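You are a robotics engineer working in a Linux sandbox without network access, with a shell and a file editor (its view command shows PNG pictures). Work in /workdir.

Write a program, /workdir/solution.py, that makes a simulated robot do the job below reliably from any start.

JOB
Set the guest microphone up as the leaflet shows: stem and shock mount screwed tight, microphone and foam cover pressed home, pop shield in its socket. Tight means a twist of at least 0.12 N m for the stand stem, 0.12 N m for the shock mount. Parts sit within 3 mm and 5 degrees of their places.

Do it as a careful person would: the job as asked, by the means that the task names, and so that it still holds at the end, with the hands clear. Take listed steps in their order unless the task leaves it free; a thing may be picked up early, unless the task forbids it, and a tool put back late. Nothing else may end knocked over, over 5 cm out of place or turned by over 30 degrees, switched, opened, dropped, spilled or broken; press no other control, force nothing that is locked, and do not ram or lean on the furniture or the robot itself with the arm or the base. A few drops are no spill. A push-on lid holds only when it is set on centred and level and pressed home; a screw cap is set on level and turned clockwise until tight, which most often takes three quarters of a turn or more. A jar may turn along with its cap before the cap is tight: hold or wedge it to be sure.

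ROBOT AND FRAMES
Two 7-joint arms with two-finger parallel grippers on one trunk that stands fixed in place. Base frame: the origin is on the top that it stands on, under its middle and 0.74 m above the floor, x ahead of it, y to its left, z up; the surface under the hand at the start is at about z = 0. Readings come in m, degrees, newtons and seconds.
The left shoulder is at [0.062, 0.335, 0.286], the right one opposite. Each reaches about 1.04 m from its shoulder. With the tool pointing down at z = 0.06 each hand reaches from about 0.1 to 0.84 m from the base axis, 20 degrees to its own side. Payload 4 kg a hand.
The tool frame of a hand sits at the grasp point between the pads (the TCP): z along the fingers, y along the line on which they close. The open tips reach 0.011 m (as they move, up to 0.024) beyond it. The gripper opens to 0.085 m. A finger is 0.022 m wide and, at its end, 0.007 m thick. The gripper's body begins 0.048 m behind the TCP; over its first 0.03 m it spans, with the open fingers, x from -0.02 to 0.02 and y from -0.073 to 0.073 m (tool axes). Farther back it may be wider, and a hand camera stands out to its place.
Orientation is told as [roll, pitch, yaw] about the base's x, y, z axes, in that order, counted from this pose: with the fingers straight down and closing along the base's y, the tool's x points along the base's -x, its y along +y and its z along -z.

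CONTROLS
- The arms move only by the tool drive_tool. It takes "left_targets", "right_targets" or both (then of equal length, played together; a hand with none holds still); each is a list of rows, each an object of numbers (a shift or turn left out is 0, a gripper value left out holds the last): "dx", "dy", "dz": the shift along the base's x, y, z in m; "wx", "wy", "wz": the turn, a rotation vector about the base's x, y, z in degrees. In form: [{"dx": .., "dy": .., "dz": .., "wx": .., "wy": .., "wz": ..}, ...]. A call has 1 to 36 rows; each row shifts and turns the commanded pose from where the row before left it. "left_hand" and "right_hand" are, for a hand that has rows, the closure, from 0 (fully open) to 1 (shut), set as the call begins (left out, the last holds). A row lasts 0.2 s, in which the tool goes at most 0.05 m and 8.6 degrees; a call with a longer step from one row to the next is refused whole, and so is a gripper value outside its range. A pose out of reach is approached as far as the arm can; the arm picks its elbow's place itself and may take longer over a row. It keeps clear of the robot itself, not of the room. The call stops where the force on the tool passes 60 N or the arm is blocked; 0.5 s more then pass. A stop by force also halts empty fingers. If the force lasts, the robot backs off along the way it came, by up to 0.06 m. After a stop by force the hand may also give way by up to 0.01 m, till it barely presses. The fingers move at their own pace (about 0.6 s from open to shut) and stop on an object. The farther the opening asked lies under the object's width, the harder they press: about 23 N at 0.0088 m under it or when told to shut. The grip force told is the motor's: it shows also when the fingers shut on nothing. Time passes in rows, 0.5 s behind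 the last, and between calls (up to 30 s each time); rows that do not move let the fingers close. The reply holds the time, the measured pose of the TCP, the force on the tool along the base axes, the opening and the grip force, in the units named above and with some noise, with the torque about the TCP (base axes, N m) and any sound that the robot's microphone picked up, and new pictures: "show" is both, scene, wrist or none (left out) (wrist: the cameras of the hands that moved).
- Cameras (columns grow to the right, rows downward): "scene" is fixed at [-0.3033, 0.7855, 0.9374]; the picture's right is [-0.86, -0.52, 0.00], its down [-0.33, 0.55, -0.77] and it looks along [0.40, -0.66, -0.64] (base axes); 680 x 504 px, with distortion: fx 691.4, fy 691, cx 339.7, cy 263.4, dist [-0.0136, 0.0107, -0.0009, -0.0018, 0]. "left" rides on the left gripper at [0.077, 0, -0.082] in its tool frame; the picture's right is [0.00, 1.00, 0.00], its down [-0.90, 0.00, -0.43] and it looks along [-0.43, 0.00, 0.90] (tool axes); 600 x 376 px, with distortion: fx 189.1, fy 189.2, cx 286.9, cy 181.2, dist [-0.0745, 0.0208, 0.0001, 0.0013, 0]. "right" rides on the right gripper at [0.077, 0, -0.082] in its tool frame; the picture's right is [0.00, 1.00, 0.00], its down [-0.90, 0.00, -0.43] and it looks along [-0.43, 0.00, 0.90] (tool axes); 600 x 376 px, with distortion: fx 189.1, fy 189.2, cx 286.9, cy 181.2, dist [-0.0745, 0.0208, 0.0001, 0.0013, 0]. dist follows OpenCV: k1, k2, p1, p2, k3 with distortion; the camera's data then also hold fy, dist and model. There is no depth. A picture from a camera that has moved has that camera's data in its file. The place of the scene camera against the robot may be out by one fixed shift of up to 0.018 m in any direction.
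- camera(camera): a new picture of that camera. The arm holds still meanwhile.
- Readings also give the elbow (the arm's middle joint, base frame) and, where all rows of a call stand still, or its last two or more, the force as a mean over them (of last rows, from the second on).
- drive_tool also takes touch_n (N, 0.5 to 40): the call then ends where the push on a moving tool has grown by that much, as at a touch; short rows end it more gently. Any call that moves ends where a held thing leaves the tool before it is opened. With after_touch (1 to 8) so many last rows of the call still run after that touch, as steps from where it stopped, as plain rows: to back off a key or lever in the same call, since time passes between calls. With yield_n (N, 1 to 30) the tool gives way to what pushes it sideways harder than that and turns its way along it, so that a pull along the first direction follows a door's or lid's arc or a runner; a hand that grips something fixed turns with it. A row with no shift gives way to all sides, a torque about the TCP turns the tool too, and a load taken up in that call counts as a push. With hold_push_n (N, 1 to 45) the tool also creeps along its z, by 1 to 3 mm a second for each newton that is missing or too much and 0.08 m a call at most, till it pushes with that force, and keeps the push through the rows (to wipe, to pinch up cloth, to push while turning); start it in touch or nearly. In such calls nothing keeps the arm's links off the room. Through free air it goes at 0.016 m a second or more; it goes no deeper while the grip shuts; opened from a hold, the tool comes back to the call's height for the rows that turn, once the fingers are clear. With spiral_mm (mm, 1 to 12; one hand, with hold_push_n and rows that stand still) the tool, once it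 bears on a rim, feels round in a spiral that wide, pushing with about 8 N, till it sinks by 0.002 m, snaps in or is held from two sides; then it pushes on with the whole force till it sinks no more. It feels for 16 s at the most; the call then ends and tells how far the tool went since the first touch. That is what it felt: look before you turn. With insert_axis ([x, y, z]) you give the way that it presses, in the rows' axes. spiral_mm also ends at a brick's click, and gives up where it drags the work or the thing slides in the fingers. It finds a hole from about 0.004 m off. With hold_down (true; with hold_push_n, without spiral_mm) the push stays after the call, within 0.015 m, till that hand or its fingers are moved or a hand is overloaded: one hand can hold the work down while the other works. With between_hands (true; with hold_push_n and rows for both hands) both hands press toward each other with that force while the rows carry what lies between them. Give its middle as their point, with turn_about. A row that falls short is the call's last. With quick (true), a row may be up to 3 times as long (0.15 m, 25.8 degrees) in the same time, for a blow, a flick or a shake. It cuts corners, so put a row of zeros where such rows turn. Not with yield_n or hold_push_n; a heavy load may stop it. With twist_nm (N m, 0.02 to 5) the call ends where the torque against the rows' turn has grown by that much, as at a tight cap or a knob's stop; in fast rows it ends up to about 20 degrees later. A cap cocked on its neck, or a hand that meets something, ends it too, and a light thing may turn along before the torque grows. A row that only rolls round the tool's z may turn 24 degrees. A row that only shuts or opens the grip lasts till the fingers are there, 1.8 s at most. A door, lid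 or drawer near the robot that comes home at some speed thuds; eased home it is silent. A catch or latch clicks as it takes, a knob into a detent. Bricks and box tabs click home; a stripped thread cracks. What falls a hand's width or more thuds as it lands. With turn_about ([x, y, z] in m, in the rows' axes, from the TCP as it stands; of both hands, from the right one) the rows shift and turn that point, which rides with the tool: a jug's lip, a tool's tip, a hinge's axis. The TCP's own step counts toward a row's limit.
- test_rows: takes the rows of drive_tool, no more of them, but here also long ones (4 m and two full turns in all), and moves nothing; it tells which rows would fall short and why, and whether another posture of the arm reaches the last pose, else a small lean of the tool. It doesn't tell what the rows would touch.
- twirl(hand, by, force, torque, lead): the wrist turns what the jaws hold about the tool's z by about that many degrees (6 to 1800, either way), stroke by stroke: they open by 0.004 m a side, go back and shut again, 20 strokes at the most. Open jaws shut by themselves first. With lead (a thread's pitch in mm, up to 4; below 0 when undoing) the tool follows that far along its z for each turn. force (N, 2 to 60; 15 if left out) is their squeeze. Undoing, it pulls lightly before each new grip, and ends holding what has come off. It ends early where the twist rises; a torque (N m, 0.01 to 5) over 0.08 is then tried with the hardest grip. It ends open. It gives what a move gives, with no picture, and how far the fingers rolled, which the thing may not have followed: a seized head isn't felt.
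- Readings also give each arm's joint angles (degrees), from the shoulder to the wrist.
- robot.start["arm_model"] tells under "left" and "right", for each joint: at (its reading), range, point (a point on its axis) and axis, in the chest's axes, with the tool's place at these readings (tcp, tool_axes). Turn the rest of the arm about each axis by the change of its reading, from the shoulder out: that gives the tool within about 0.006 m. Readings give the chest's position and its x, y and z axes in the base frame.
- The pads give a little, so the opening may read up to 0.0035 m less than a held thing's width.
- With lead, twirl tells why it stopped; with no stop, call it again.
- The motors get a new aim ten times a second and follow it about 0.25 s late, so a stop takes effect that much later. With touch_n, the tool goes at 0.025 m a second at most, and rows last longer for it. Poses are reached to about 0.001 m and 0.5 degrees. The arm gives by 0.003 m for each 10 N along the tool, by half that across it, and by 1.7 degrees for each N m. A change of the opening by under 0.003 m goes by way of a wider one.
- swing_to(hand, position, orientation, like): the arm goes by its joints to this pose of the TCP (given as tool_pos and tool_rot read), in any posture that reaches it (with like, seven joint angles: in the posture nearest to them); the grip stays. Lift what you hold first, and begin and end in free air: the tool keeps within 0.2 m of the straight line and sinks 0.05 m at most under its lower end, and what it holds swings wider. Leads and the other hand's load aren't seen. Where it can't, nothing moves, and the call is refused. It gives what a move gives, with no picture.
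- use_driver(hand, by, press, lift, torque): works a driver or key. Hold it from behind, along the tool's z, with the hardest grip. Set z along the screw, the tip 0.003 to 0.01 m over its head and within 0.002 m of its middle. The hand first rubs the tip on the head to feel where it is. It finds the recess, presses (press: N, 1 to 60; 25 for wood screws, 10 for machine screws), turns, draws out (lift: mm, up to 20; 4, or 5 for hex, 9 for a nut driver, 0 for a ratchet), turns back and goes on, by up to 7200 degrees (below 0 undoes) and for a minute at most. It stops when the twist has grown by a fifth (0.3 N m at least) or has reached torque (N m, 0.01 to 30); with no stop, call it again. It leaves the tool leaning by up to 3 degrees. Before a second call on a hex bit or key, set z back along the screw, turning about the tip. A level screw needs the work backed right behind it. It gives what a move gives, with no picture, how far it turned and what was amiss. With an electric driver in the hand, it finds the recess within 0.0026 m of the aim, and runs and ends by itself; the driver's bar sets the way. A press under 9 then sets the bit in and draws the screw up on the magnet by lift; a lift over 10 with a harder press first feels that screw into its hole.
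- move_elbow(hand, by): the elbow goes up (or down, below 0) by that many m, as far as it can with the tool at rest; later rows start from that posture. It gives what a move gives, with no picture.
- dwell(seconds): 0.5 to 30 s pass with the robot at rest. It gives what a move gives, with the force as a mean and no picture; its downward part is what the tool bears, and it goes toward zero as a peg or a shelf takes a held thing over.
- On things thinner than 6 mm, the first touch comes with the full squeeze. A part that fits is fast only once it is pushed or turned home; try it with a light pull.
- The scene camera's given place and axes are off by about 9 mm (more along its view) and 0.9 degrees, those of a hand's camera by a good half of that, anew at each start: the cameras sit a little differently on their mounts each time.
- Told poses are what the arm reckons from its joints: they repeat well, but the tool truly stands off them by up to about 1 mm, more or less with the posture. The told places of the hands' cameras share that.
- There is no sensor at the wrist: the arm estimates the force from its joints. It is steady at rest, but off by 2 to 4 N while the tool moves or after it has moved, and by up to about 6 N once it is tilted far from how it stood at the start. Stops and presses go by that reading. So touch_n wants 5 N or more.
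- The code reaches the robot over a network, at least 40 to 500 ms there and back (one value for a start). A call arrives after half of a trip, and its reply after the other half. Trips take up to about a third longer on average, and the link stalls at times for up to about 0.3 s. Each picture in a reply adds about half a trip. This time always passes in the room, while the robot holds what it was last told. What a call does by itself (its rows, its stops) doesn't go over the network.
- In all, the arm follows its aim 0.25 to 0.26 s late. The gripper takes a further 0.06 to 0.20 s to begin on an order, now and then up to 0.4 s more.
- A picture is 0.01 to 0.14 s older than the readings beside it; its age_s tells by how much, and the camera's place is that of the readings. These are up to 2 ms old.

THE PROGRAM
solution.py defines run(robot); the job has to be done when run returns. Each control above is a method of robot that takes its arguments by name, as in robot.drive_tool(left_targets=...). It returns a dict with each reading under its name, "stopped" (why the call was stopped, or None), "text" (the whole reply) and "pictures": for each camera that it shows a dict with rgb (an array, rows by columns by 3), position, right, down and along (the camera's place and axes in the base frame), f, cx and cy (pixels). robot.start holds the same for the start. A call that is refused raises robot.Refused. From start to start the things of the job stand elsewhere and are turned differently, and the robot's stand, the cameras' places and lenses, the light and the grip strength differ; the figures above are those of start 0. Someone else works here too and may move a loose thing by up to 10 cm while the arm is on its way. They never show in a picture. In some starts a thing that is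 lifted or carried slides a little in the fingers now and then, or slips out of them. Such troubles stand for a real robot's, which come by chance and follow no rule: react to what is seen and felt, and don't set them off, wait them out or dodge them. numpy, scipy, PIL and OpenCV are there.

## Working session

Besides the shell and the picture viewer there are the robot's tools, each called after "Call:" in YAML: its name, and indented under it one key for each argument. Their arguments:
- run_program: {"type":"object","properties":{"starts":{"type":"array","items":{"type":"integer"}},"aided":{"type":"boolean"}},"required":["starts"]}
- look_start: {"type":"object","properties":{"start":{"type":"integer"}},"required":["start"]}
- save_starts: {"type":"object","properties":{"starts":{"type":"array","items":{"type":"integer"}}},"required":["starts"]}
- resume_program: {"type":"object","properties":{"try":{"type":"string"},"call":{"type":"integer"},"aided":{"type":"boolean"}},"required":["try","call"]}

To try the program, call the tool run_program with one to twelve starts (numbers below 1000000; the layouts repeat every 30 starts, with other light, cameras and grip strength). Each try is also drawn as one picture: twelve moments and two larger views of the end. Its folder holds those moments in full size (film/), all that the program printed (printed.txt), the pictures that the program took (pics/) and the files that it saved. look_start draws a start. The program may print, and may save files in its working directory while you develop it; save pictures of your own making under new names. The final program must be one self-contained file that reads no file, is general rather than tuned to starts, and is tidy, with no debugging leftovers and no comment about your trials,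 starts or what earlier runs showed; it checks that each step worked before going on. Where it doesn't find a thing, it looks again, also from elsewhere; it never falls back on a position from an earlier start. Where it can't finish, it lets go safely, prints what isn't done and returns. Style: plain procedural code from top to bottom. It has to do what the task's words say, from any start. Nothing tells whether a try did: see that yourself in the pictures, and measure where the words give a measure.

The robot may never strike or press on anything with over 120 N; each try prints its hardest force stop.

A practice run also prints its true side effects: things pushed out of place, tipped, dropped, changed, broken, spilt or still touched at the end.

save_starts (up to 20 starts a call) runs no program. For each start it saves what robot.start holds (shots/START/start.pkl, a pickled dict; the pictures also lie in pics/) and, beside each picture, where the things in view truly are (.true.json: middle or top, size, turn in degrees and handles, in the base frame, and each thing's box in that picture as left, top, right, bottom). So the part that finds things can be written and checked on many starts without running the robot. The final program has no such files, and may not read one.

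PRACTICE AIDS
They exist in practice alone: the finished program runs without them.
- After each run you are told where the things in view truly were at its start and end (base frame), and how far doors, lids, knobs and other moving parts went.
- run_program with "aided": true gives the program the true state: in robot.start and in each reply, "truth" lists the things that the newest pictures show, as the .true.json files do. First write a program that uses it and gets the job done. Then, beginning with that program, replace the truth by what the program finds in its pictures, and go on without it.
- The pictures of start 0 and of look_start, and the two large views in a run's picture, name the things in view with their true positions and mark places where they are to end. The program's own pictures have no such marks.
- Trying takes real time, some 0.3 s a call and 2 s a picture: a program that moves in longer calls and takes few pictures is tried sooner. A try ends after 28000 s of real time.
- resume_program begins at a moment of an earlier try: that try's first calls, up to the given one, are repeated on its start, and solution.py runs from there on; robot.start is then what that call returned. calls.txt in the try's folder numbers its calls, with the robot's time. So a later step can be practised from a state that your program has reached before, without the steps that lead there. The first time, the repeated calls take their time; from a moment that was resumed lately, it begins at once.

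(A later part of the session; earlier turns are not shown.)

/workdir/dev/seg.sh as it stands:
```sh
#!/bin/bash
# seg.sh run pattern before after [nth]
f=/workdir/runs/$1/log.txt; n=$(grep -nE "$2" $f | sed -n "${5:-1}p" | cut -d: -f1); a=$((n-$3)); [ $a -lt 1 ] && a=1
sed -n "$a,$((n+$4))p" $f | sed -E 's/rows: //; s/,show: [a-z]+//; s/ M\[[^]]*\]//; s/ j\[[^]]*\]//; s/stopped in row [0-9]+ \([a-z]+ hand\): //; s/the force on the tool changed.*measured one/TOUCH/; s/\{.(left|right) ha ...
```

```bash
cd /workdir; cat src/70_fitting.py
```

```text
# ---------------------------------------------------------------- fitting a part to the stand

TIGHT = 0.2
PITCH, THREAD = 0.0015, 1440
HOVER = 0.025
MOST_SETBACKS = 14


def rooms_at_seat(job, grasp, turns):
    """The hand's room, the parts on the stand aside, with its own part on the seat; for some turns about the vertical."""
    seat = seat_of(job, grasp.name)
    obstacles = obstacle_balls(job, grasp.hand, leave_out=[grasp.name] + job.on_stand)
    return {turn: room_to_work(grasp, pose_for(grasp, seat, turn), obstacles) for turn in turns}


def awkwardness(job, grasp, turn):
    """How far a turn at the seat is from the hand as it stands, and from the middle of the wrist's range."""
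    pose = pose_for(grasp, seat_of(job, grasp.name), turn)
    return (0.1 * abs(posture(grasp.hand, pose).joints[6]) + 0.05 * abs(wrap(pose[3] - job.aim[grasp.hand][3]))
            + 30 * strain(grasp.hand, pose) + 10 * whim(job))


def fitting_turns(job, grasp, margin=0.0, either_way=True):
    """Turns about the vertical with which the hand can bring its part to the seat, the best first."""
    covered = length_of(grasp.name) - (tip_reach(grasp.width) * UP - grasp.base) @ grasp.axes[:, 2]
    if upright_slant(grasp) > 55 or grasp.width != PARTS[grasp.name].width or covered < 0.011:
        return []
    seat, slim = seat_of(job, grasp.name), grasp.name == "shield"
    rooms = rooms_at_seat(job, grasp, (0, 180)[:1 + either_way] if slim else range(0, 360, 10))
    below = screens_for(job, [name for name in PARTS if name not in job.on_stand])
    turns = [turn for turn in rooms if rooms[turn] > margin + 0.008 * (not slim)
             and room_to_work(grasp, pose_for(grasp, seat, turn), below) > 0]
    return turns if slim else sorted(turns, key=lambda turn: awkwardness(job, grasp, turn) - 1000 * min(rooms[turn], 0.04))


def can_fit(job, grasp, margin=0.0, either_way=True):
    return bool(fitting_turns(job, grasp, margin, either_way))


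def strokes(job, grasp):
    """Turns at the seat from which the hand can go on clockwise, each with how far; the best first."""
    rooms = rooms_at_seat(job, grasp, range(0, 360, 10))
    sweeps = {turn: next((sweep for sweep in range(0, 170, 10) if rooms[(turn - sweep) % 360] < 0.016), 170) - 10 for turn in rooms}
    turns = sorted((turn for turn in sweeps if sweeps[turn] >= 40), key=lambda turn: awkwardness(job, grasp, turn) - sweeps[turn])
    return [(turn, sweeps[turn]) for turn in turns]


def over_seat(job, grasp, turn, height, seat=None):
    """The hand's pose with the lower end of its part at a height over the seat."""
    seat = seat or seat_of(job, grasp.name)
    return raised(pose_for(grasp, seat, turn), height - seat.base[2])


def sighting_poses(job, grasp):
    """Poses beside the seat from which the camera looks down on it past the held part."""
    body, obstacles = body_of(job, grasp.hand), obstacle_balls(job, grasp.hand)
    for turn in fitting_turns(job, grasp)[::1 if grasp.name == "shield" else 3]:
        hover = over_seat(job, grasp, turn, PARTS[grasp.name].rim + 0.03)
        for aside in (0.075, 0.055, 0.035, 0.0):
            pose = hover - [*(aside * tool_axes(hover)[:, 0] * [1, 1, 0]), 0, 0, 0]
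            if aside == 0 or room_at(grasp.hand, pose, body, obstacles) > 0.018:
                yield pose
                break


def nearest_turn(job, grasp):
    """The fitting turn that takes the least turning of the hand as it stands."""
    turns = fitting_turns(job, grasp)
    if not turns:
        raise Setback(f"the {grasp.name} cannot be fitted as it is held")
    seat = seat_of(job, grasp.name)
    return min(turns, key=lambda turn: abs(wrap(pose_for(grasp, seat, turn)[3] - job.aim[grasp.hand][3])))


def line_up(job):
    """Brings the held part just over its seat; measures both, and gives the seat and the hand's turn."""
    grasp, hand, name = job.held, job.held.hand, job.held.name
    felt, socket_known = False, name != "shield"
    for _ in range(6):
        expected = seat_of(job, name)
        foot, first = find_stand(job, hand, sighting_poses(job, grasp))
        if not (socket_known or foot.slot_shows):
            find_socket(job, hand)
            socket_known = True
            continue
        if gap(seat_of(job, name).base, expected.base) > 0.01:
            continue
        fit_held(job, first, felt)
        turn = nearest_turn(job, grasp)
        travel(job, hand, over_seat(job, grasp, turn, PARTS[name].rim + HOVER))
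        second = take_view(job, hand)
        if not stand_in(job, second) or gap(job.things["foot"].base, foot.base) > 0.003:
            continue
        set_stand(job, foot if name == "shield" else refine(job, [first, second], "foot", foot, reaches=(2, 1.5)))
        seat = seat_of(job, name)
        if name in ("mic", "foam"):
            below = job.on_stand[-1]
            top = refine(job, [second, first], below, job.things[below], reaches=(3, 1.5))
            if top.quality > SURE[below] and gap(top.base, seat.base) < 0.003:
                seat.base[:2] = top.base[:2]
        error = feel_depth(job, seat, turn)
        felt = error is not None
        if felt and abs(error) < 0.0035:
            fit_held(job, first, felt)
            return seat, turn
        move(job, hand, raised(job.aim[hand], HOVER), 0.01)
    raise Setback(f"the {name} could not be lined up")


def touch_down(job, depth, push=6):
    """Lowers the hand gently by up to a depth; tells whether its part came to bear on something."""
    pose = job.aim[job.held.hand]
    return bool(drive(job, job.held.hand, straight(pose, raised(pose, -depth), 0.0012), touch_n=push)["stopped"])


def feel_depth(job, seat, turn):
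    """Sets the held part lightly on the rim, beside the way in, to learn how deep it sits in the fingers.

    Gives by how much that was misjudged, or None if the rim was not met.
    """
    grasp, hand, part = job.held, job.held.hand, PARTS[job.held.name]
    above = over_seat(job, grasp, turn, part.rim + HOVER, seat)
    above[:3] += 0.0065 * (seat.axes[:, 0] if grasp.name == "shield" else tool_axes(above)[:, 1])
    move(job, hand, above)
    if not touch_down(job, HOVER + 0.01):
        move(job, hand, above, 0.01)
        return None
    error = part.rim - held_thing(job).base[2]
    grasp.base = grasp.base + error * grasp.axes[:, 2]
    move(job, hand, raised(job.aim[hand], 0.004), 0.005)
    return error


def feel_in(job, seat, turn):
    """Lowers the held part lightly where the way in is likeliest, given the tries that met the rim, until it goes in."""
    grasp, hand, part = job.held, job.held.hand, PARTS[job.held.name]
    centre = over_seat(job, grasp, turn, part.rim + 0.003, seat)
    spots = floor_grid((-0.0068, 0.007), (-0.0068, 0.007), 0.0004).reshape(-1, 3)
    belief = (4 + ((spots @ spin(2, centre[3]) / [0.0017, 0.0013, 1]) ** 2).sum(axis=1)) ** -3
    catches = np.exp(-(cdist(spots, spots) / 0.0013) ** 4)
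    for _ in range(20):
        settle(job, hand, centre + [*spots[(catches @ belief).argmax()], 0, 0, 0])
        touch_down(job, part.rim - part.bite + 0.0065)
        landing = held_thing(job).base
        if landing[2] < part.bite and grasp.name in SCREWED:
            fit_held(job, take_view(job, hand))
        if held_thing(job).base[2] < part.bite:
            job.on_stand.append(grasp.name)
            return
        if not part.bite < landing[2] < part.rim + 0.0025:
            raise Setback(f"the {grasp.name} has moved in the fingers")
        belief *= 1 - 0.9 * catches[cdist([(landing - seat.base) * [1, 1, 0]], spots).argmin()]
        move(job, hand, raised(job.aim[hand], centre[2] - job.aim[hand][2]), 0.005)
    raise Setback(f"the {grasp.name} did not go in")


def press_home(job):
    """Pushes the held part down until it snaps in or stands firm, and lets go. Tells whether it snapped."""
    grasp, hand, part = job.held, job.held.hand, PARTS[job.held.name]
    deepest = job.aim[hand][2] - held_thing(job).base[2] + part.seat - (0.006 if grasp.name == "shield" else 0.014)
    job.heard = ""
    for push in (7, 11) if grasp.name == "shield" else (12, 18, 26):
        touch_down(job, job.aim[hand][2] - deepest, push)
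        if held_thing(job).base[2] < part.seat + 0.002 and (grasp.name == "shield" or "snap" in job.heard):
            break
    let_go(job, seat_of(job, grasp.name))
    return "snap" in job.heard


def hover_over(job, name):
    """Brings a hand just over a part on the stand; gives its grasp, turn and stroke, and the part's height."""
    def approach(hand):
        grasp = top_grasp(hand, name)
        ways = strokes(job, grasp) if name in SCREWED else [(turn, 0) for turn in fitting_turns(job, grasp)]
        if not ways:
            raise Setback(f"the {name} is out of reach")
        if hand != job.busy:
            find_stand(job, hand, viewpoints(job, hand, "foot"))
        set_fingers(job, hand, grasp.width + PLAY)
        travel(job, hand, backed_off(over_seat(job, grasp, ways[0][0], PARTS[name].rim), clearing(grasp)))
        return grasp, *ways[0]

    for _ in range(3):
        expected = job.things["foot"]
        grasp, turn, sweep = first_that_works(approach, sorted(SIDE, key=lambda hand: hand != job.busy))
        height = seen_height(job, grasp.hand, name)
        if gap(job.things["foot"].base, expected.base) < 0.005:
            return grasp, turn, sweep, height
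    raise Setback("the stand keeps moving")


def screw_tight(job, name):
    """Turns the part that sits on its stud clockwise, in strokes that keep clear of everything, until it is tight.

    A part that gets tight before the thread's end has gone on askew, and is turned back.
    """
    grasp, turn, sweep, _ = hover_over(job, name)
    stops = 0
    try:
        for _ in range(2200 // sweep + 2):
            stops = stops + 1 if stroke(job, grasp, turn, sweep) else 0
            if stops >= 2 and job.turned > 0.85 * THREAD:
                return
            if stops >= 3:
                for _ in range(int(job.turned / sweep) + 2):
                    stroke(job, grasp, turn - sweep, -sweep)
                raise Setback(f"the {name} went on askew")
        raise Setback(f"the {name} does not get tight")
    finally:
        draw_back(job, grasp)


def stroke(job, grasp, turn, by):
    """Takes a new grip at a turn and turns the part on its stud by so much; tells whether that met the torque."""
    hand = grasp.hand
    start = over_seat(job, grasp, turn, PARTS[grasp.name].seat + max(THREAD - job.turned, 0) / 360 * PITCH)
    if opening_of(job, hand) < grasp.width + 0.005:
        set_fingers(job, hand, grasp.width + PLAY)
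    roll_back(job, hand, start[3])
    move(job, hand, start, 0.015)
    reply = command(job, "twirl", hand=hand, by=by, force=20, torque=TIGHT if by > 0 else 2 * TIGHT,
                    lead=float(np.copysign(1000 * PITCH, by)))
    job.turned = max(job.turned + np.copysign(reply["fingers rolled"], by), 0)
    return "torque asked for" in (reply["stopped"] or "")


def roll_back(job, hand, yaw):
    """Turns the upright hand about its own axis to a yaw."""
    turn = wrap(yaw - job.aim[hand][3])
    follow(job, hand, list(np.linspace(job.aim[hand], job.aim[hand] + [0, 0, 0, turn, 0, 0], int(abs(turn) / 14) + 2)))


def grip_again(job, name):
    """Takes hold again of a part that is on the stand but not yet home."""
    grasp, turn, _, height = hover_over(job, name)
    settle(job, grasp.hand, over_seat(job, grasp, turn, height))
    set_fingers(job, grasp.hand, 0)
    job.held = grasp
    del job.things[name]


def seen_height(job, hand, name):
    """The height of the lower end of a part on the stand, as the hand sees it; a part that is gone is loose again."""
    view = take_view(job, hand)
    if not stand_in(job, view):
        raise Setback("the stand is not where it was")
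    seat, part = seat_of(job, name), PARTS[name]
    freedom = (0.0005, 0.0005, 0.004, 0, 0, 0) if name != "shield" else (0.001, 0.001, 0.004, 1, 1, 2)
    fits = [fit_outline([view], name, SimpleNamespace(base=seat.base + rise * UP, axes=seat.axes), freedom, np.zeros((0, 4)))
            for rise in np.arange(0, part.rim - part.seat + 0.002, 0.005)]
    fit = max(fits, key=lambda fit: fit.match[0] - 2 * abs(fit.base[2] - seat.base[2]))
    if quality_of(view, view.clear, name, fit) < 0.27:
        job.on_stand.remove(name)
        job.things[name] = thing_at(seat.base * [1, 1, 0])
        raise Setback(f"the {name} is not on the stand")
    return fit.base[2]


def install(job, name):
    """One go at a step of the leaflet, from wherever the last go left it."""
    if name not in job.on_stand:
        job.turned = 0
        fetch(job, name)
        feel_in(job, *line_up(job))
        if name in SCREWED:
            let_go(job, seat_of(job, name))
    elif name not in SCREWED:
        grip_again(job, name)
    if name in SCREWED:
        screw_tight(job, name)
    else:
        tolerance = 0.006 if press_home(job) else 0.003
        if seen_height(job, job.busy, name) > PARTS[name].seat + tolerance:
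            raise Setback(f"the {name} is not home")


def regain_footing(job, slipped):
    """After a setback: notes where a part that has left the fingers is to be sought, and gets the hand clear."""
    grasp = job.held
    if grasp and grasp.name in job.on_stand:
        let_go(job, seat_of(job, grasp.name))
    elif slipped:
        job.things[grasp.name] = thing_at(middle_of(grasp.name, held_thing(job)) * [1, 1, 0])
        job.held = None
        set_fingers(job, grasp.hand, grasp.width + PLAY)
    if grasp and room_at(grasp.hand, job.aim[grasp.hand], body_of(job, grasp.hand), obstacle_balls(job, grasp.hand)) < 0.015:
        move(job, grasp.hand, raised(job.aim[grasp.hand], 0.02), 0.01)


def lower_and_release(job):
    """Lets the held part down where it is, until it rests on something, and opens the hand."""
    grasp, pose = job.held, job.aim[job.held.hand]
    drive(job, grasp.hand, straight(pose, raised(pose, -lowest(body_of(job, grasp.hand), pose)), 0.004), touch_n=5)
    let_go(job, held_thing(job))


def clear_away(job):
    """Sets down what is still held and takes the hand up, away from the work."""
    for release in (set_down, lower_and_release):
        try:
            if job.held:
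                release(job)
        except Slip:
            job.held = None
        except Setback:
            continue
    with contextlib.suppress(Setback, Slip):
        if job.busy:
            travel(job, job.busy, park_poses(job.busy)[0])


def new_job(robot):
    """All that the program knows about the robot and the table."""
    job = SimpleNamespace(robot=robot, now=robot.start, heard="", busy=None, waiting=None, parked=set(), held=None,
                          berths={hand: [] for hand in SIDE}, corrections={}, table_shades={},
                          table=None, wood=None, leaflet=None, boards=np.zeros((0, 4)), wall=np.zeros((0, 4)),
                          things={}, shield_front=heading(0), on_stand=[], turned=0,
                          setbacks=0, random=np.random.default_rng(0))
    job.aim = {hand: where(job, hand) for hand in SIDE}
    return job


def run(robot):
    job = new_job(robot)
    to_do = list(PARTS)[1:]
    try:
        unfold(job)
        take_stock(job)
        while to_do:
            try:
                install(job, to_do[0])
                to_do, job.setbacks, job.berths = to_do[1:], 0, {hand: [] for hand in SIDE}
            except (Setback, Slip) as setback:
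                job.setbacks += 1
                with contextlib.suppress(Setback, Slip):
                    regain_footing(job, isinstance(setback, Slip))
                if job.setbacks == MOST_SETBACKS:
                    raise
    except (Setback, Slip) as setback:
        print(f"Not done: {', '.join(to_do)} ({setback}).")
    clear_away(job)
```

```bash
cd /workdir; ls dev; cat dev/trace.py; cat dev/drop.py; cat dev/r1.py; W=260 dev/seg.sh 026_start41 'take_stock' 0 30 | cut -c1-260
```

```text
__pycache__
build.py
cal.pkl
cal.py
cam.py
col.pkl
col.py
d1.py
d2.py
d3.py
d4.py
data.py
drop.py
f1.py
f2.py
f3.py
f4.py
fake.py
feet.pkl
h1.py
h2.py
h3.py
h4.py
h5.py
h6.py
held.pkl
hook.py
kin.py
lg.sh
lib.py
lint.py
mkstocks.py
mont.py
new_old.py
p1.py
p2.py
p3.py
par.sh
pk.py
r1.py
r2.py
r3.py
s1.py
s2.py
s3.py
s4.py
seg.sh
shape.py
shape2.py
stocks.pkl
sum.sh
t1.py
t2.py
t3.py
t4.py
trace.py
tri.py
truth.py
v1.py
v2.py
v3.py
v4.py
v5.py
v6.py
y1.py
y2.py
y3.py
y4.py
# ---- dev trace
_take=take_view
def _plain(t): return dict(base=np.array(t.base),axes=np.array(t.axes))
def take_view(job,hand):
    v=_take(job,hand); d=dict(vars(v)); d['lens']=dict(vars(v.lens)); d['rgb']=cv2.imencode('.png',v.rgb)[1]; d['call']=job.robot.n
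    d['truth']=json.loads(json.dumps(TRUTH)); d['held']=dict(vars(job.held)) if job.held else None
    d={k:x for k,x in d.items() if k in ('hand','rgb','lens','tool','told_place','told_axes','robot','call','truth','held')}; d['opening']=opening_of(job,hand)
    d['things']={n:_plain(t) for n,t in job.things.items()}; d['on_stand']=list(job.on_stand); d['corrections']=dict(job.corrections); d['shades']=dict(job.table_shades)
    d['leaflet']=_plain(job.leaflet) if job.leaflet else None; d['tag']=STACK[-1] if STACK else ''
    with open('views.pkl','ab') as f: pickle.dump(d,f)
    return v
STACK=[]
def _true(n):
    t=TRUTH.get(FULL[n]); return f" TRUE {t['centre']} y{t['yaw']} t{t['tilt']} z{t['foot_top_z'][0]}".replace(', ',',') if t else ''
def _show(n,t):
    if t is None: return 'None'
    m=middle_of(n,t)+(0.0025*t.axes[:,0] if n=='foot' else 0); tilt=np.degrees(np.arccos(np.clip(t.axes[2,2],-1,1)))
    return f"mid{np.round(m,4).tolist()} z{t.base[2]:.4f} y{bearing(t.axes[:,0] if tilt<30 else t.axes[:,2]):.1f} t{tilt:.1f} q{getattr(t,'quality',-1):.2f}".replace(', ',',')+_true(n)
def _held(job):
    h=job.held
    return f"held {h.name} base{np.round(h.base,4).tolist()} axis{np.round(h.axes[:,2],3).tolist()} ".replace(', ',',')+_show(h.name,held_thing(job)) if h else 'empty'
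def _wrap(fn,after=None,enter=True):
    f=globals()[fn]
    def g(*a,**k):
        names=[x for x in a if isinstance(x,str)]
        if enter: log('>'*(len(STACK)+1),fn,*names)
        STACK.append(fn); t0=_time.process_time()
        try: r=f(*a,**k)
        except (Setback,Slip) as e:
            if not getattr(e,'told',0): log('!! SETBACK in',fn,*names,':',e); e.told=1
            raise
        finally: STACK.pop()
        if after: log('  =',fn,*names,after(r,*a),f'cpu{_time.process_time()-t0:.1f}')
        return r
    globals()[fn]=g
def _stock(r,job):
    pickle.dump({k:v for k,v in vars(job).items() if k not in('robot','now')},open('stock.pkl','wb'))
    return ''.join('\n      '+n+' '+_show(n,t) for n,t in job.things.items())
_wrap('take_stock',_stock); _wrap('calibrate',lambda r,job,hand,g:np.round(job.corrections[hand],4).tolist())
_wrap('fit_camera',lambda r,*a:(np.round(r[0],4).tolist(),round(r[1],2)),False)
_wrap('recognise',lambda r,job,v,n,near:_show(n,r),False)
_wrap('stand_in',lambda r,job,v:f"{r} "+_show('foot',job.things['foot']),False)
_wrap('fit_held',lambda r,job,*a:_held(job),False); _wrap('feel_depth',lambda r,job,*a:f"{r if r is None else round(r,4)} "+_held(job),False)
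_wrap('guess_place',lambda r,job,v,n,*a:_show(n,job.things.get(n)),False)
_wrap('seen_height',lambda r,job,h,n:f"{r:.4f} seat {PARTS[n].seat}"+_true(n),False)
_wrap('take',lambda r,job,n,v:_held(job)); _wrap('line_up',lambda r,job:_show(job.held.name,r[0])+f' turn {r[1]}')
for _n in 'survey locate hand_over install fetch set_down feel_in press_home screw_tight hover_over grip_again regain_footing clear_away'.split(): _wrap(_n)
_wrap('travel',None,False); _wrap('find_stand',None,False)
# ---- dev: lets each part fall once on its first carry
MOST_SETBACKS=7
DROPPED=set(); _follow=follow; RNG=[]
def follow(job,hand,poses):
    h=job.held
    if h and h.hand==hand and h.name not in DROPPED and STACK[-1]=='travel' and len(poses)>5:
        if not RNG: RNG.append(np.random.default_rng(int(1e4*sum(map(abs,job.robot.start['left_tool_pos'])))+int(1e5*abs(job.things['foot'].base[0]))))
        DROPPED.add(h.name); k=int(RNG[0].uniform(0.15,0.75)*len(poses))+1
        _follow(job,hand,poses[:k+1]); log('!! TEST DROP',h.name,np.round(held_thing(job).base,3))
        drive(job,hand,poses[k:k+4],**{hand+'_hand':closure_for(h.width+0.014)}); hold(job,hand,2); set_fingers(job,hand,0)
        log('!! TEST DROP did not fall'); poses=[job.aim[hand]]+poses[k+4:]
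    return _follow(job,hand,poses)
# r1.py RUN name call... : replay recognise on recorded views
from data import *
G={}; src(G); g=NS(**G); np.set_printoptions(precision=4,suppress=True,linewidth=200)
def rebuild(run,v):
    S=pickle.load(open(f'/workdir/runs/{run}/stock.pkl','rb'))
    job=NS(**S); job.corrections=v.corrections; job.table_shades=v.shades; job.ruled_out={}; G['develop'](job,v); G['where']=lambda job,hand:v.tool
    job.held=NS(**v.held) if v.held else None; job.on_stand=list(v.on_stand); job.things={n:NS(**t) for n,t in v.things.items()}; return job
def desc(n,t): return f"mid{g.middle_of(n,t)} z{t.base[2]:.4f} ax{t.axes[:,2].round(2)} q{getattr(t,'quality',-1):.2f}"
if __name__=='__main__':
  run,name=sys.argv[1:3]; ims=[]
  for v in load(run):
    if v.call not in map(int,sys.argv[3:]): continue
    job=rebuild(run,v); near=g.middle_of(name,job.things[name]); print(v.call,'near',near,'true',v.truth[FULL[name]]['centre'],v.truth[FULL[name]]['tilt'])
    found=G['guesses'](job,[v],name,near); im=cv2.resize(v.rgb,None,fx=2,fy=2,interpolation=cv2.INTER_CUBIC)
    best=None
    for t,s in found:
        print('  guess',desc(name,t),round(s,2))
        for va in G['end_for_end'](name,t):
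            f=G['refine'](job,[v],name,va); print('     ',desc(name,f),np.round(f.match,2))
            if best is None or f.quality>best.quality: best=f
    if best:
        for q in G['pixels_of'](v,best,G['outline'](v,name,best)[0]): cv2.circle(im,(int((q[0]+.5)*2),int((q[1]+.5)*2)),1,(0,255,0),-1)
    c=(g.project(v,np.array(v.truth[FULL[name]]['centre']))*2).astype(int); c=np.clip(c,220,[980,532])
    ims.append(im[c[1]-220:c[1]+220,c[0]-220:c[0]+220])
  mont(ims,3,'/workdir/pics/a.png')
> take_stock
>> survey
8 [29.7] drive r {(18,[-.102,-.1052,.0197,0,0,-65.0])} -> p[.1776,-.2755,.4189] r[.1,.1,-65.0] F[1.7,1.6,-.9] o0.0853  
9 [31.5] drive r {(2,[0,0,0,0,0,0]),right_hand: 1.0} -> p[.1778,-.275,.4194] r[.1,0,-64.9] F[1.2,2.2,-.7] o0.0  
10 [32.6] swing r {position: [.178,-.275,.42],orientation: [0,0,-65.0],like: [25.0,-25.034,0,103.56,0,101.474,90.0]} -> p[.1778,-.275,.4193] r[.1,0,-64.9] F[1.3,1.8,-.9] o0.0  
11 [40.0] swing r {position: [-.024,-.43,.42],orientation: [0,0,140.0],like: [-130.0,-25.034,0,103.56,0,101.474,90.0]} -> p[-.0236,-.4296,.4201] r[0,.3,139.9] F[1.6,.6,0] o0.0  
12 [41.6] swing r {position: [-.138,-.528,.42],orientation: [0,0,135.0],like: [-135.0,-4.548,0,90.109,0,94.439,90.0]} -> p[-.1379,-.5279,.4202] r[-.1,.1,135.0] F[.5,1.0,-2.0] o0.0  
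14 [43.5] drive l {(5,[-.0302,-.0898,-.0202,-.2,-.1,-.3])} -> p[.2491,.0795,.3799] r[-.1,-.3,-.2] F[.4,1.0,-4.0] o0.0853  
15 [44.2] drive l {(1,[0,0,0,0,0,0])} -> p[.2493,.08,.38] r[-.2,-.2,-.2] F[.8,1.0,-4.2] o0.0853  
17 [49.7] drive l {(22,[-.01,.22,0,0,0,90.0])} -> p[.2399,.2998,.3798] r[-.2,-.2,89.8] F[1.1,2.0,-2.2] o0.0853  
18 [50.5] drive l {(1,[0,0,0,0,0,0])} -> p[.2399,.2995,.3799] r[-.2,-.3,89.7] F[.5,1.5,-2.1] o0.0853  
20 [55.7] drive l {(22,[-.06,.24,0,0,0,90.0])} -> p[.1798,.54,.3797] r[-.1,-.1,179.9] F[.5,1.1,-1.2] o0.0853  
21 [57.6] move_ l {by: .4} -> p[.1801,.5399,.3795] r[-.1,-.1,179.8] F[.9,2.1,-2.2] o0.0853  SHORT
22 [58.4] drive l {(1,[0,0,0,0,0,0])} -> p[.18,.5399,.3796] r[-.1,-.1,179.8] F[1.0,2.1,-2.1] o0.0853  
24 [64.8] drive l {(28,[-.0022,-.2649,.04,0,0,-115.0])} -> p[.1779,.2745,.4195] r[0,-.2,64.4] F[2.3,-.4,-2.7] o0.0853  
25 [65.7] move_ l {by: .4} -> p[.1781,.2747,.4193] r[.1,-.1,64.5] F[2.0,-.5,-2.9] o0.0853  SHORT
26 [67.3] drive l {(2,[0,0,0,0,0,0]),left_hand: 1.0} -> p[.1781,.2747,.4192] r[.1,-.1,64.5] F[1.8,-.8,-3.1] o0.0  
27 [69.4] swing l {position: [.178,.275,.42],orientation: [0,0,65.0],like: [25.0,-25.034,0,103.56,0,101.474,90.0]} -> p[.1784,.2751,.4204] r[0,-.1,65.0] F[1.6,-.3,-2.6] o0.0  
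28 [76.8] swing l {position: [-.024,.43,.42],orientation: [0,0,-140.0],like: [-130.0,-25.034,0,103.56,0,101.474,90.0]} -> p[-.0238,.4295,.4195] r[0,.1,-140.0] F[.7,-.7,-2.5] o0.0  
29 [78.5] swing l {position: [-.138,.528,.42],orientation: [0,0,-135.0],like: [-135.0,-4.548,0,90.109,0,94.439,90.0]} -> p[-.1382,.5279,.42] r[.2,-.2,-135.1] F[.7,-.6,-.6] o0.0  
30 [80.2] swing r {position: [-.024,-.43,.42],orientation: [0,0,140.0],like: [-130.0,-25.034,0,103.56,0,101.474,90.0]} -> p[-.0234,-.4295,.4199] r[-.1,0,140.1] F[0,.5,-.2] o0.0  
31 [87.5] swing r {position: [.178,-.275,.42],orientation: [0,0,-65.0],like: [25.0,-25.034,0,103.56,0,101.474,90.0]} -> p[.1782,-.2754,.4199] r[0,-.1,-65.1] F[.9,-.5,.4] o0.0  
32 [89.1] drive r {(2,[0,0,0,0,0,0]),right_hand: .0} -> p[.1781,-.2755,.4198] r[0,-.1,-65.2] F[1.0,-.5,.4] o0.0853  
34 [93.9] drive r {(20,[.0718,.1954,-.0399,.1,.1,65.1])} -> p[.2494,-.0801,.3803] r[0,-.2,.3] F[.5,1.0,.7] o0.0853  
35 [94.7] drive r {(1,[0,0,0,0,0,0])} -> p[.2493,-.08,.3797] r[-.1,0,.1] F[0,1.4,.1] o0.0853  
37 [99.9] drive r {(22,[-.01,-.22,0,0,0,-90.0])} -> p[.2394,-.2997,.3798] r[-.1,0,-90.1] F[1.5,1.2,-.2] o0.0853  
38 [100.7] drive r {(1,[0,0,0,0,0,0])} -> p[.2397,-.2996,.3796] r[-.2,-.1,-90.0] F[1.6,1.0,0] o0.0853  
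40 [105.9] drive r {(22,[-.06,-.24,0,0,0,-90.0])} -> p[.1794,-.5396,.3797] r[.1,.1,179.7] F[.7,1.3,.3] o0.0853  
41 [107.6] move_ r {by: .4} -> p[.1798,-.5396,.3798] r[.1,0,179.8] F[1.8,1.6,.5] o0.0853  SHORT
42 [108.3] drive r {(1,[0,0,0,0,0,0])} -> p[.1798,-.5395,.3798] r[.1,0,179.8] F[1.9,1.4,1.0] o0.0853  
  = guess_place foot mid[.2075,.1176,.019] z0.0000 y-102.0 t0.0 TRUE [.21,.117,.019] y-101.0 t0 z0.0
```

```bash
cd /workdir; grep -v '^[0-9]' runs/026_start41/log.txt | cut -c1-220 | head -70
```

```text
> take_stock
>> survey
  = guess_place foot mid[0.2075,0.1176,0.019] z0.0000 y-102.0 t0.0 q-1.00 TRUE [0.21,0.117,0.019] y-101.0 t0 z0.0 cpu11.7
  = fit_camera ([0.0077, 0.0036, 0.0035, -0.0044, -0.0054, -0.0156], 0.95) cpu0.1
  = fit_camera ([0.0054, -0.002, 0.0063, 0.0038, -0.001, 0.002], 0.98) cpu0.1
  = guess_place foot mid[0.2075,0.1176,0.019] z0.0000 y-102.0 t0.0 q-1.00 TRUE [0.21,0.117,0.019] y-101.0 t0 z0.0 cpu10.7
  = guess_place foam mid[0.216,-0.068,0.027] z0.0000 y0.0 t0.0 q-1.00 TRUE [0.219,-0.067,0.027] y-5.0 t0 z0.0 cpu1.6
  = guess_place shield mid[0.276,-0.288,0.128] z0.0130 y54.0 t0.0 q-1.00 TRUE [0.276,-0.287,0.128] y-124.0 t0 z0.013 cpu10.7
  = guess_place mount mid[0.328,0.304,0.024] z0.0000 y0.0 t0.0 q-1.00 TRUE [0.328,0.303,0.024] y51.0 t0 z0.0 cpu3.4
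  = guess_place mic mid[0.424,-0.132,0.0188] z0.0188 y52.2 t90.0 q-1.00 TRUE [0.419,-0.134,0.019] y143.0 t90 z-0.007 cpu4.4
  = guess_place stem mid[0.408,-0.136,0.0115] z0.0115 y62.5 t90.0 q-1.00 TRUE [0.177,0.231,0.036] y-152.0 t0 z0.0 cpu2.1
>> calibrate right
  = stand_in True mid[0.2122,0.1147,0.019] z0.0000 y-101.4 t0.0 q0.97 TRUE [0.21,0.117,0.019] y-101.0 t0 z0.0 cpu0.1
  = fit_camera ([0.0069, 0.0048, 0.0066, -0.0036, -0.0086, -0.0088], 0.98) cpu0.2
  = stand_in True mid[0.2099,0.1161,0.019] z0.0000 y-101.4 t0.0 q0.96 TRUE [0.21,0.117,0.019] y-101.0 t0 z0.0 cpu0.1
  = fit_camera ([0.0066, 0.005, 0.0067, -0.0029, -0.0082, -0.0087], 0.97) cpu0.3
  = stand_in True mid[0.2092,0.116,0.019] z0.0000 y-101.3 t0.0 q0.95 TRUE [0.21,0.117,0.019] y-101.0 t0 z0.0 cpu0.1
  = fit_camera ([0.0062, 0.0049, 0.0068, -0.0032, -0.0072, -0.009], 0.96) cpu0.3
  = stand_in True mid[0.2097,0.1161,0.019] z0.0000 y-101.2 t0.0 q0.94 TRUE [0.21,0.117,0.019] y-101.0 t0 z0.0 cpu0.1
  = fit_camera ([0.0064, 0.0051, 0.0068, -0.0025, -0.0078, -0.009], 0.96) cpu0.3
  = calibrate right [0.0064, 0.0051, 0.0068, -0.0025, -0.0078, -0.009] cpu2.2
>> calibrate left
  = stand_in True mid[0.2097,0.116,0.019] z0.0000 y-101.3 t0.0 q0.97 TRUE [0.21,0.117,0.019] y-101.0 t0 z0.0 cpu0.1
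  = fit_camera ([0.0044, -0.0014, 0.0069, 0.006, 0.0003, 0.0036], 0.98) cpu0.1
  = stand_in True mid[0.2107,0.1173,0.019] z0.0000 y-101.3 t0.0 q0.96 TRUE [0.21,0.117,0.019] y-101.0 t0 z0.0 cpu0.1
  = fit_camera ([0.0034, -0.003, 0.0064, 0.0018, 0.002, 0.0034], 0.98) cpu0.3
  = stand_in True mid[0.2098,0.1168,0.019] z0.0000 y-101.5 t0.0 q0.96 TRUE [0.21,0.117,0.019] y-101.0 t0 z0.0 cpu0.1
  = fit_camera ([0.0035, -0.0027, 0.0065, 0.0026, 0.002, 0.0031], 0.97) cpu0.4
  = stand_in True mid[0.2098,0.1175,0.019] z0.0000 y-101.4 t0.0 q0.95 TRUE [0.21,0.117,0.019] y-101.0 t0 z0.0 cpu0.1
  = fit_camera ([0.0034, -0.0027, 0.0064, 0.0027, 0.0019, 0.0032], 0.96) cpu0.5
  = calibrate left [0.0034, -0.0027, 0.0064, 0.0027, 0.0019, 0.0032] cpu2.8
  = take_stock 
      foot mid[0.2097,0.1171,0.019] z0.0000 y-101.4 t0.0 q0.93 TRUE [0.21,0.117,0.019] y-101.0 t0 z0.0
      foam mid[0.216,-0.068,0.027] z0.0000 y0.0 t0.0 q-1.00 TRUE [0.219,-0.067,0.027] y-5.0 t0 z0.0
      shield mid[0.276,-0.288,0.128] z0.0130 y54.0 t0.0 q-1.00 TRUE [0.276,-0.287,0.128] y-124.0 t0 z0.013
      mount mid[0.328,0.304,0.024] z0.0000 y0.0 t0.0 q-1.00 TRUE [0.328,0.303,0.024] y51.0 t0 z0.0
      mic mid[0.424,-0.132,0.0188] z0.0188 y52.2 t90.0 q-1.00 TRUE [0.419,-0.134,0.019] y143.0 t90 z-0.007
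      stem mid[0.408,-0.136,0.0115] z0.0115 y62.5 t90.0 q-1.00 TRUE [0.177,0.231,0.036] y-152.0 t0 z0.0 cpu52.5
> install stem
>> fetch stem
>>> locate stem
  = recognise stem mid[0.4022,-0.1561,0.0256] z0.0367 y55.1 t108.0 q0.56 TRUE [0.177,0.231,0.036] y-152.0 t0 z0.0 cpu2.0
>>> take stem
  = take stem held stem base[0.0299,-0.0,0.0015] axis[-0.965,0.0,0.262] mid[0.4011,-0.1558,0.071] z0.0822 y54.7 t108.2 q-1.00 TRUE [0.177,0.231,0.036] y-152.0 t0 z0.0 cpu1.5
>>> set_down
  = fit_held held stem base[0.0272,0.0005,-0.0204] axis[-0.96,0.0,0.28] mid[0.4033,-0.1528,0.0915] z0.1034 y54.7 t109.2 q-1.00 TRUE [0.177,0.231,0.036] y-152.0 t0 z0.0 cpu0.5
!! SETBACK in set_down : no way to do it within reach
> regain_footing
> install stem
>> fetch stem
>>> set_down
  = fit_held held stem base[0.0263,0.0007,-0.0209] axis[-0.955,0.0,0.297] mid[0.4035,-0.1521,0.0915] z0.1040 y54.7 t110.3 q-1.00 TRUE [0.177,0.231,0.036] y-152.0 t0 z0.0 cpu0.4
!! SETBACK in set_down : no way to do it within reach
> regain_footing
> install stem
>> fetch stem
>>> set_down
  = fit_held held stem base[0.0263,0.0007,-0.0214] axis[-0.953,0.0,0.303] mid[0.4035,-0.1522,0.0918] z0.1045 y54.7 t110.7 q-1.00 TRUE [0.177,0.231,0.036] y-152.0 t0 z0.0 cpu0.4
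!! SETBACK in set_down : no way to do it within reach
> regain_footing
> install stem
>> fetch stem
>>> set_down
  = fit_held held stem base[0.0262,0.0005,-0.0213] axis[-0.953,0.0,0.303] mid[0.4037,-0.1522,0.0916] z0.1043 y54.7 t110.7 q-1.00 TRUE [0.177,0.231,0.036] y-152.0 t0 z0.0 cpu0.5
!! SETBACK in set_down : no way to do it within reach
> regain_footing
> install stem
>> fetch stem
>>> set_down
  = fit_held held stem base[0.0251,0.0005,-0.0237] axis[-0.936,0.0,0.351] mid[0.4041,-0.1518,0.0924] z0.1067 y54.8 t113.5 q-1.00 TRUE [0.177,0.231,0.036] y-152.0 t0 z0.0 cpu0.5
```

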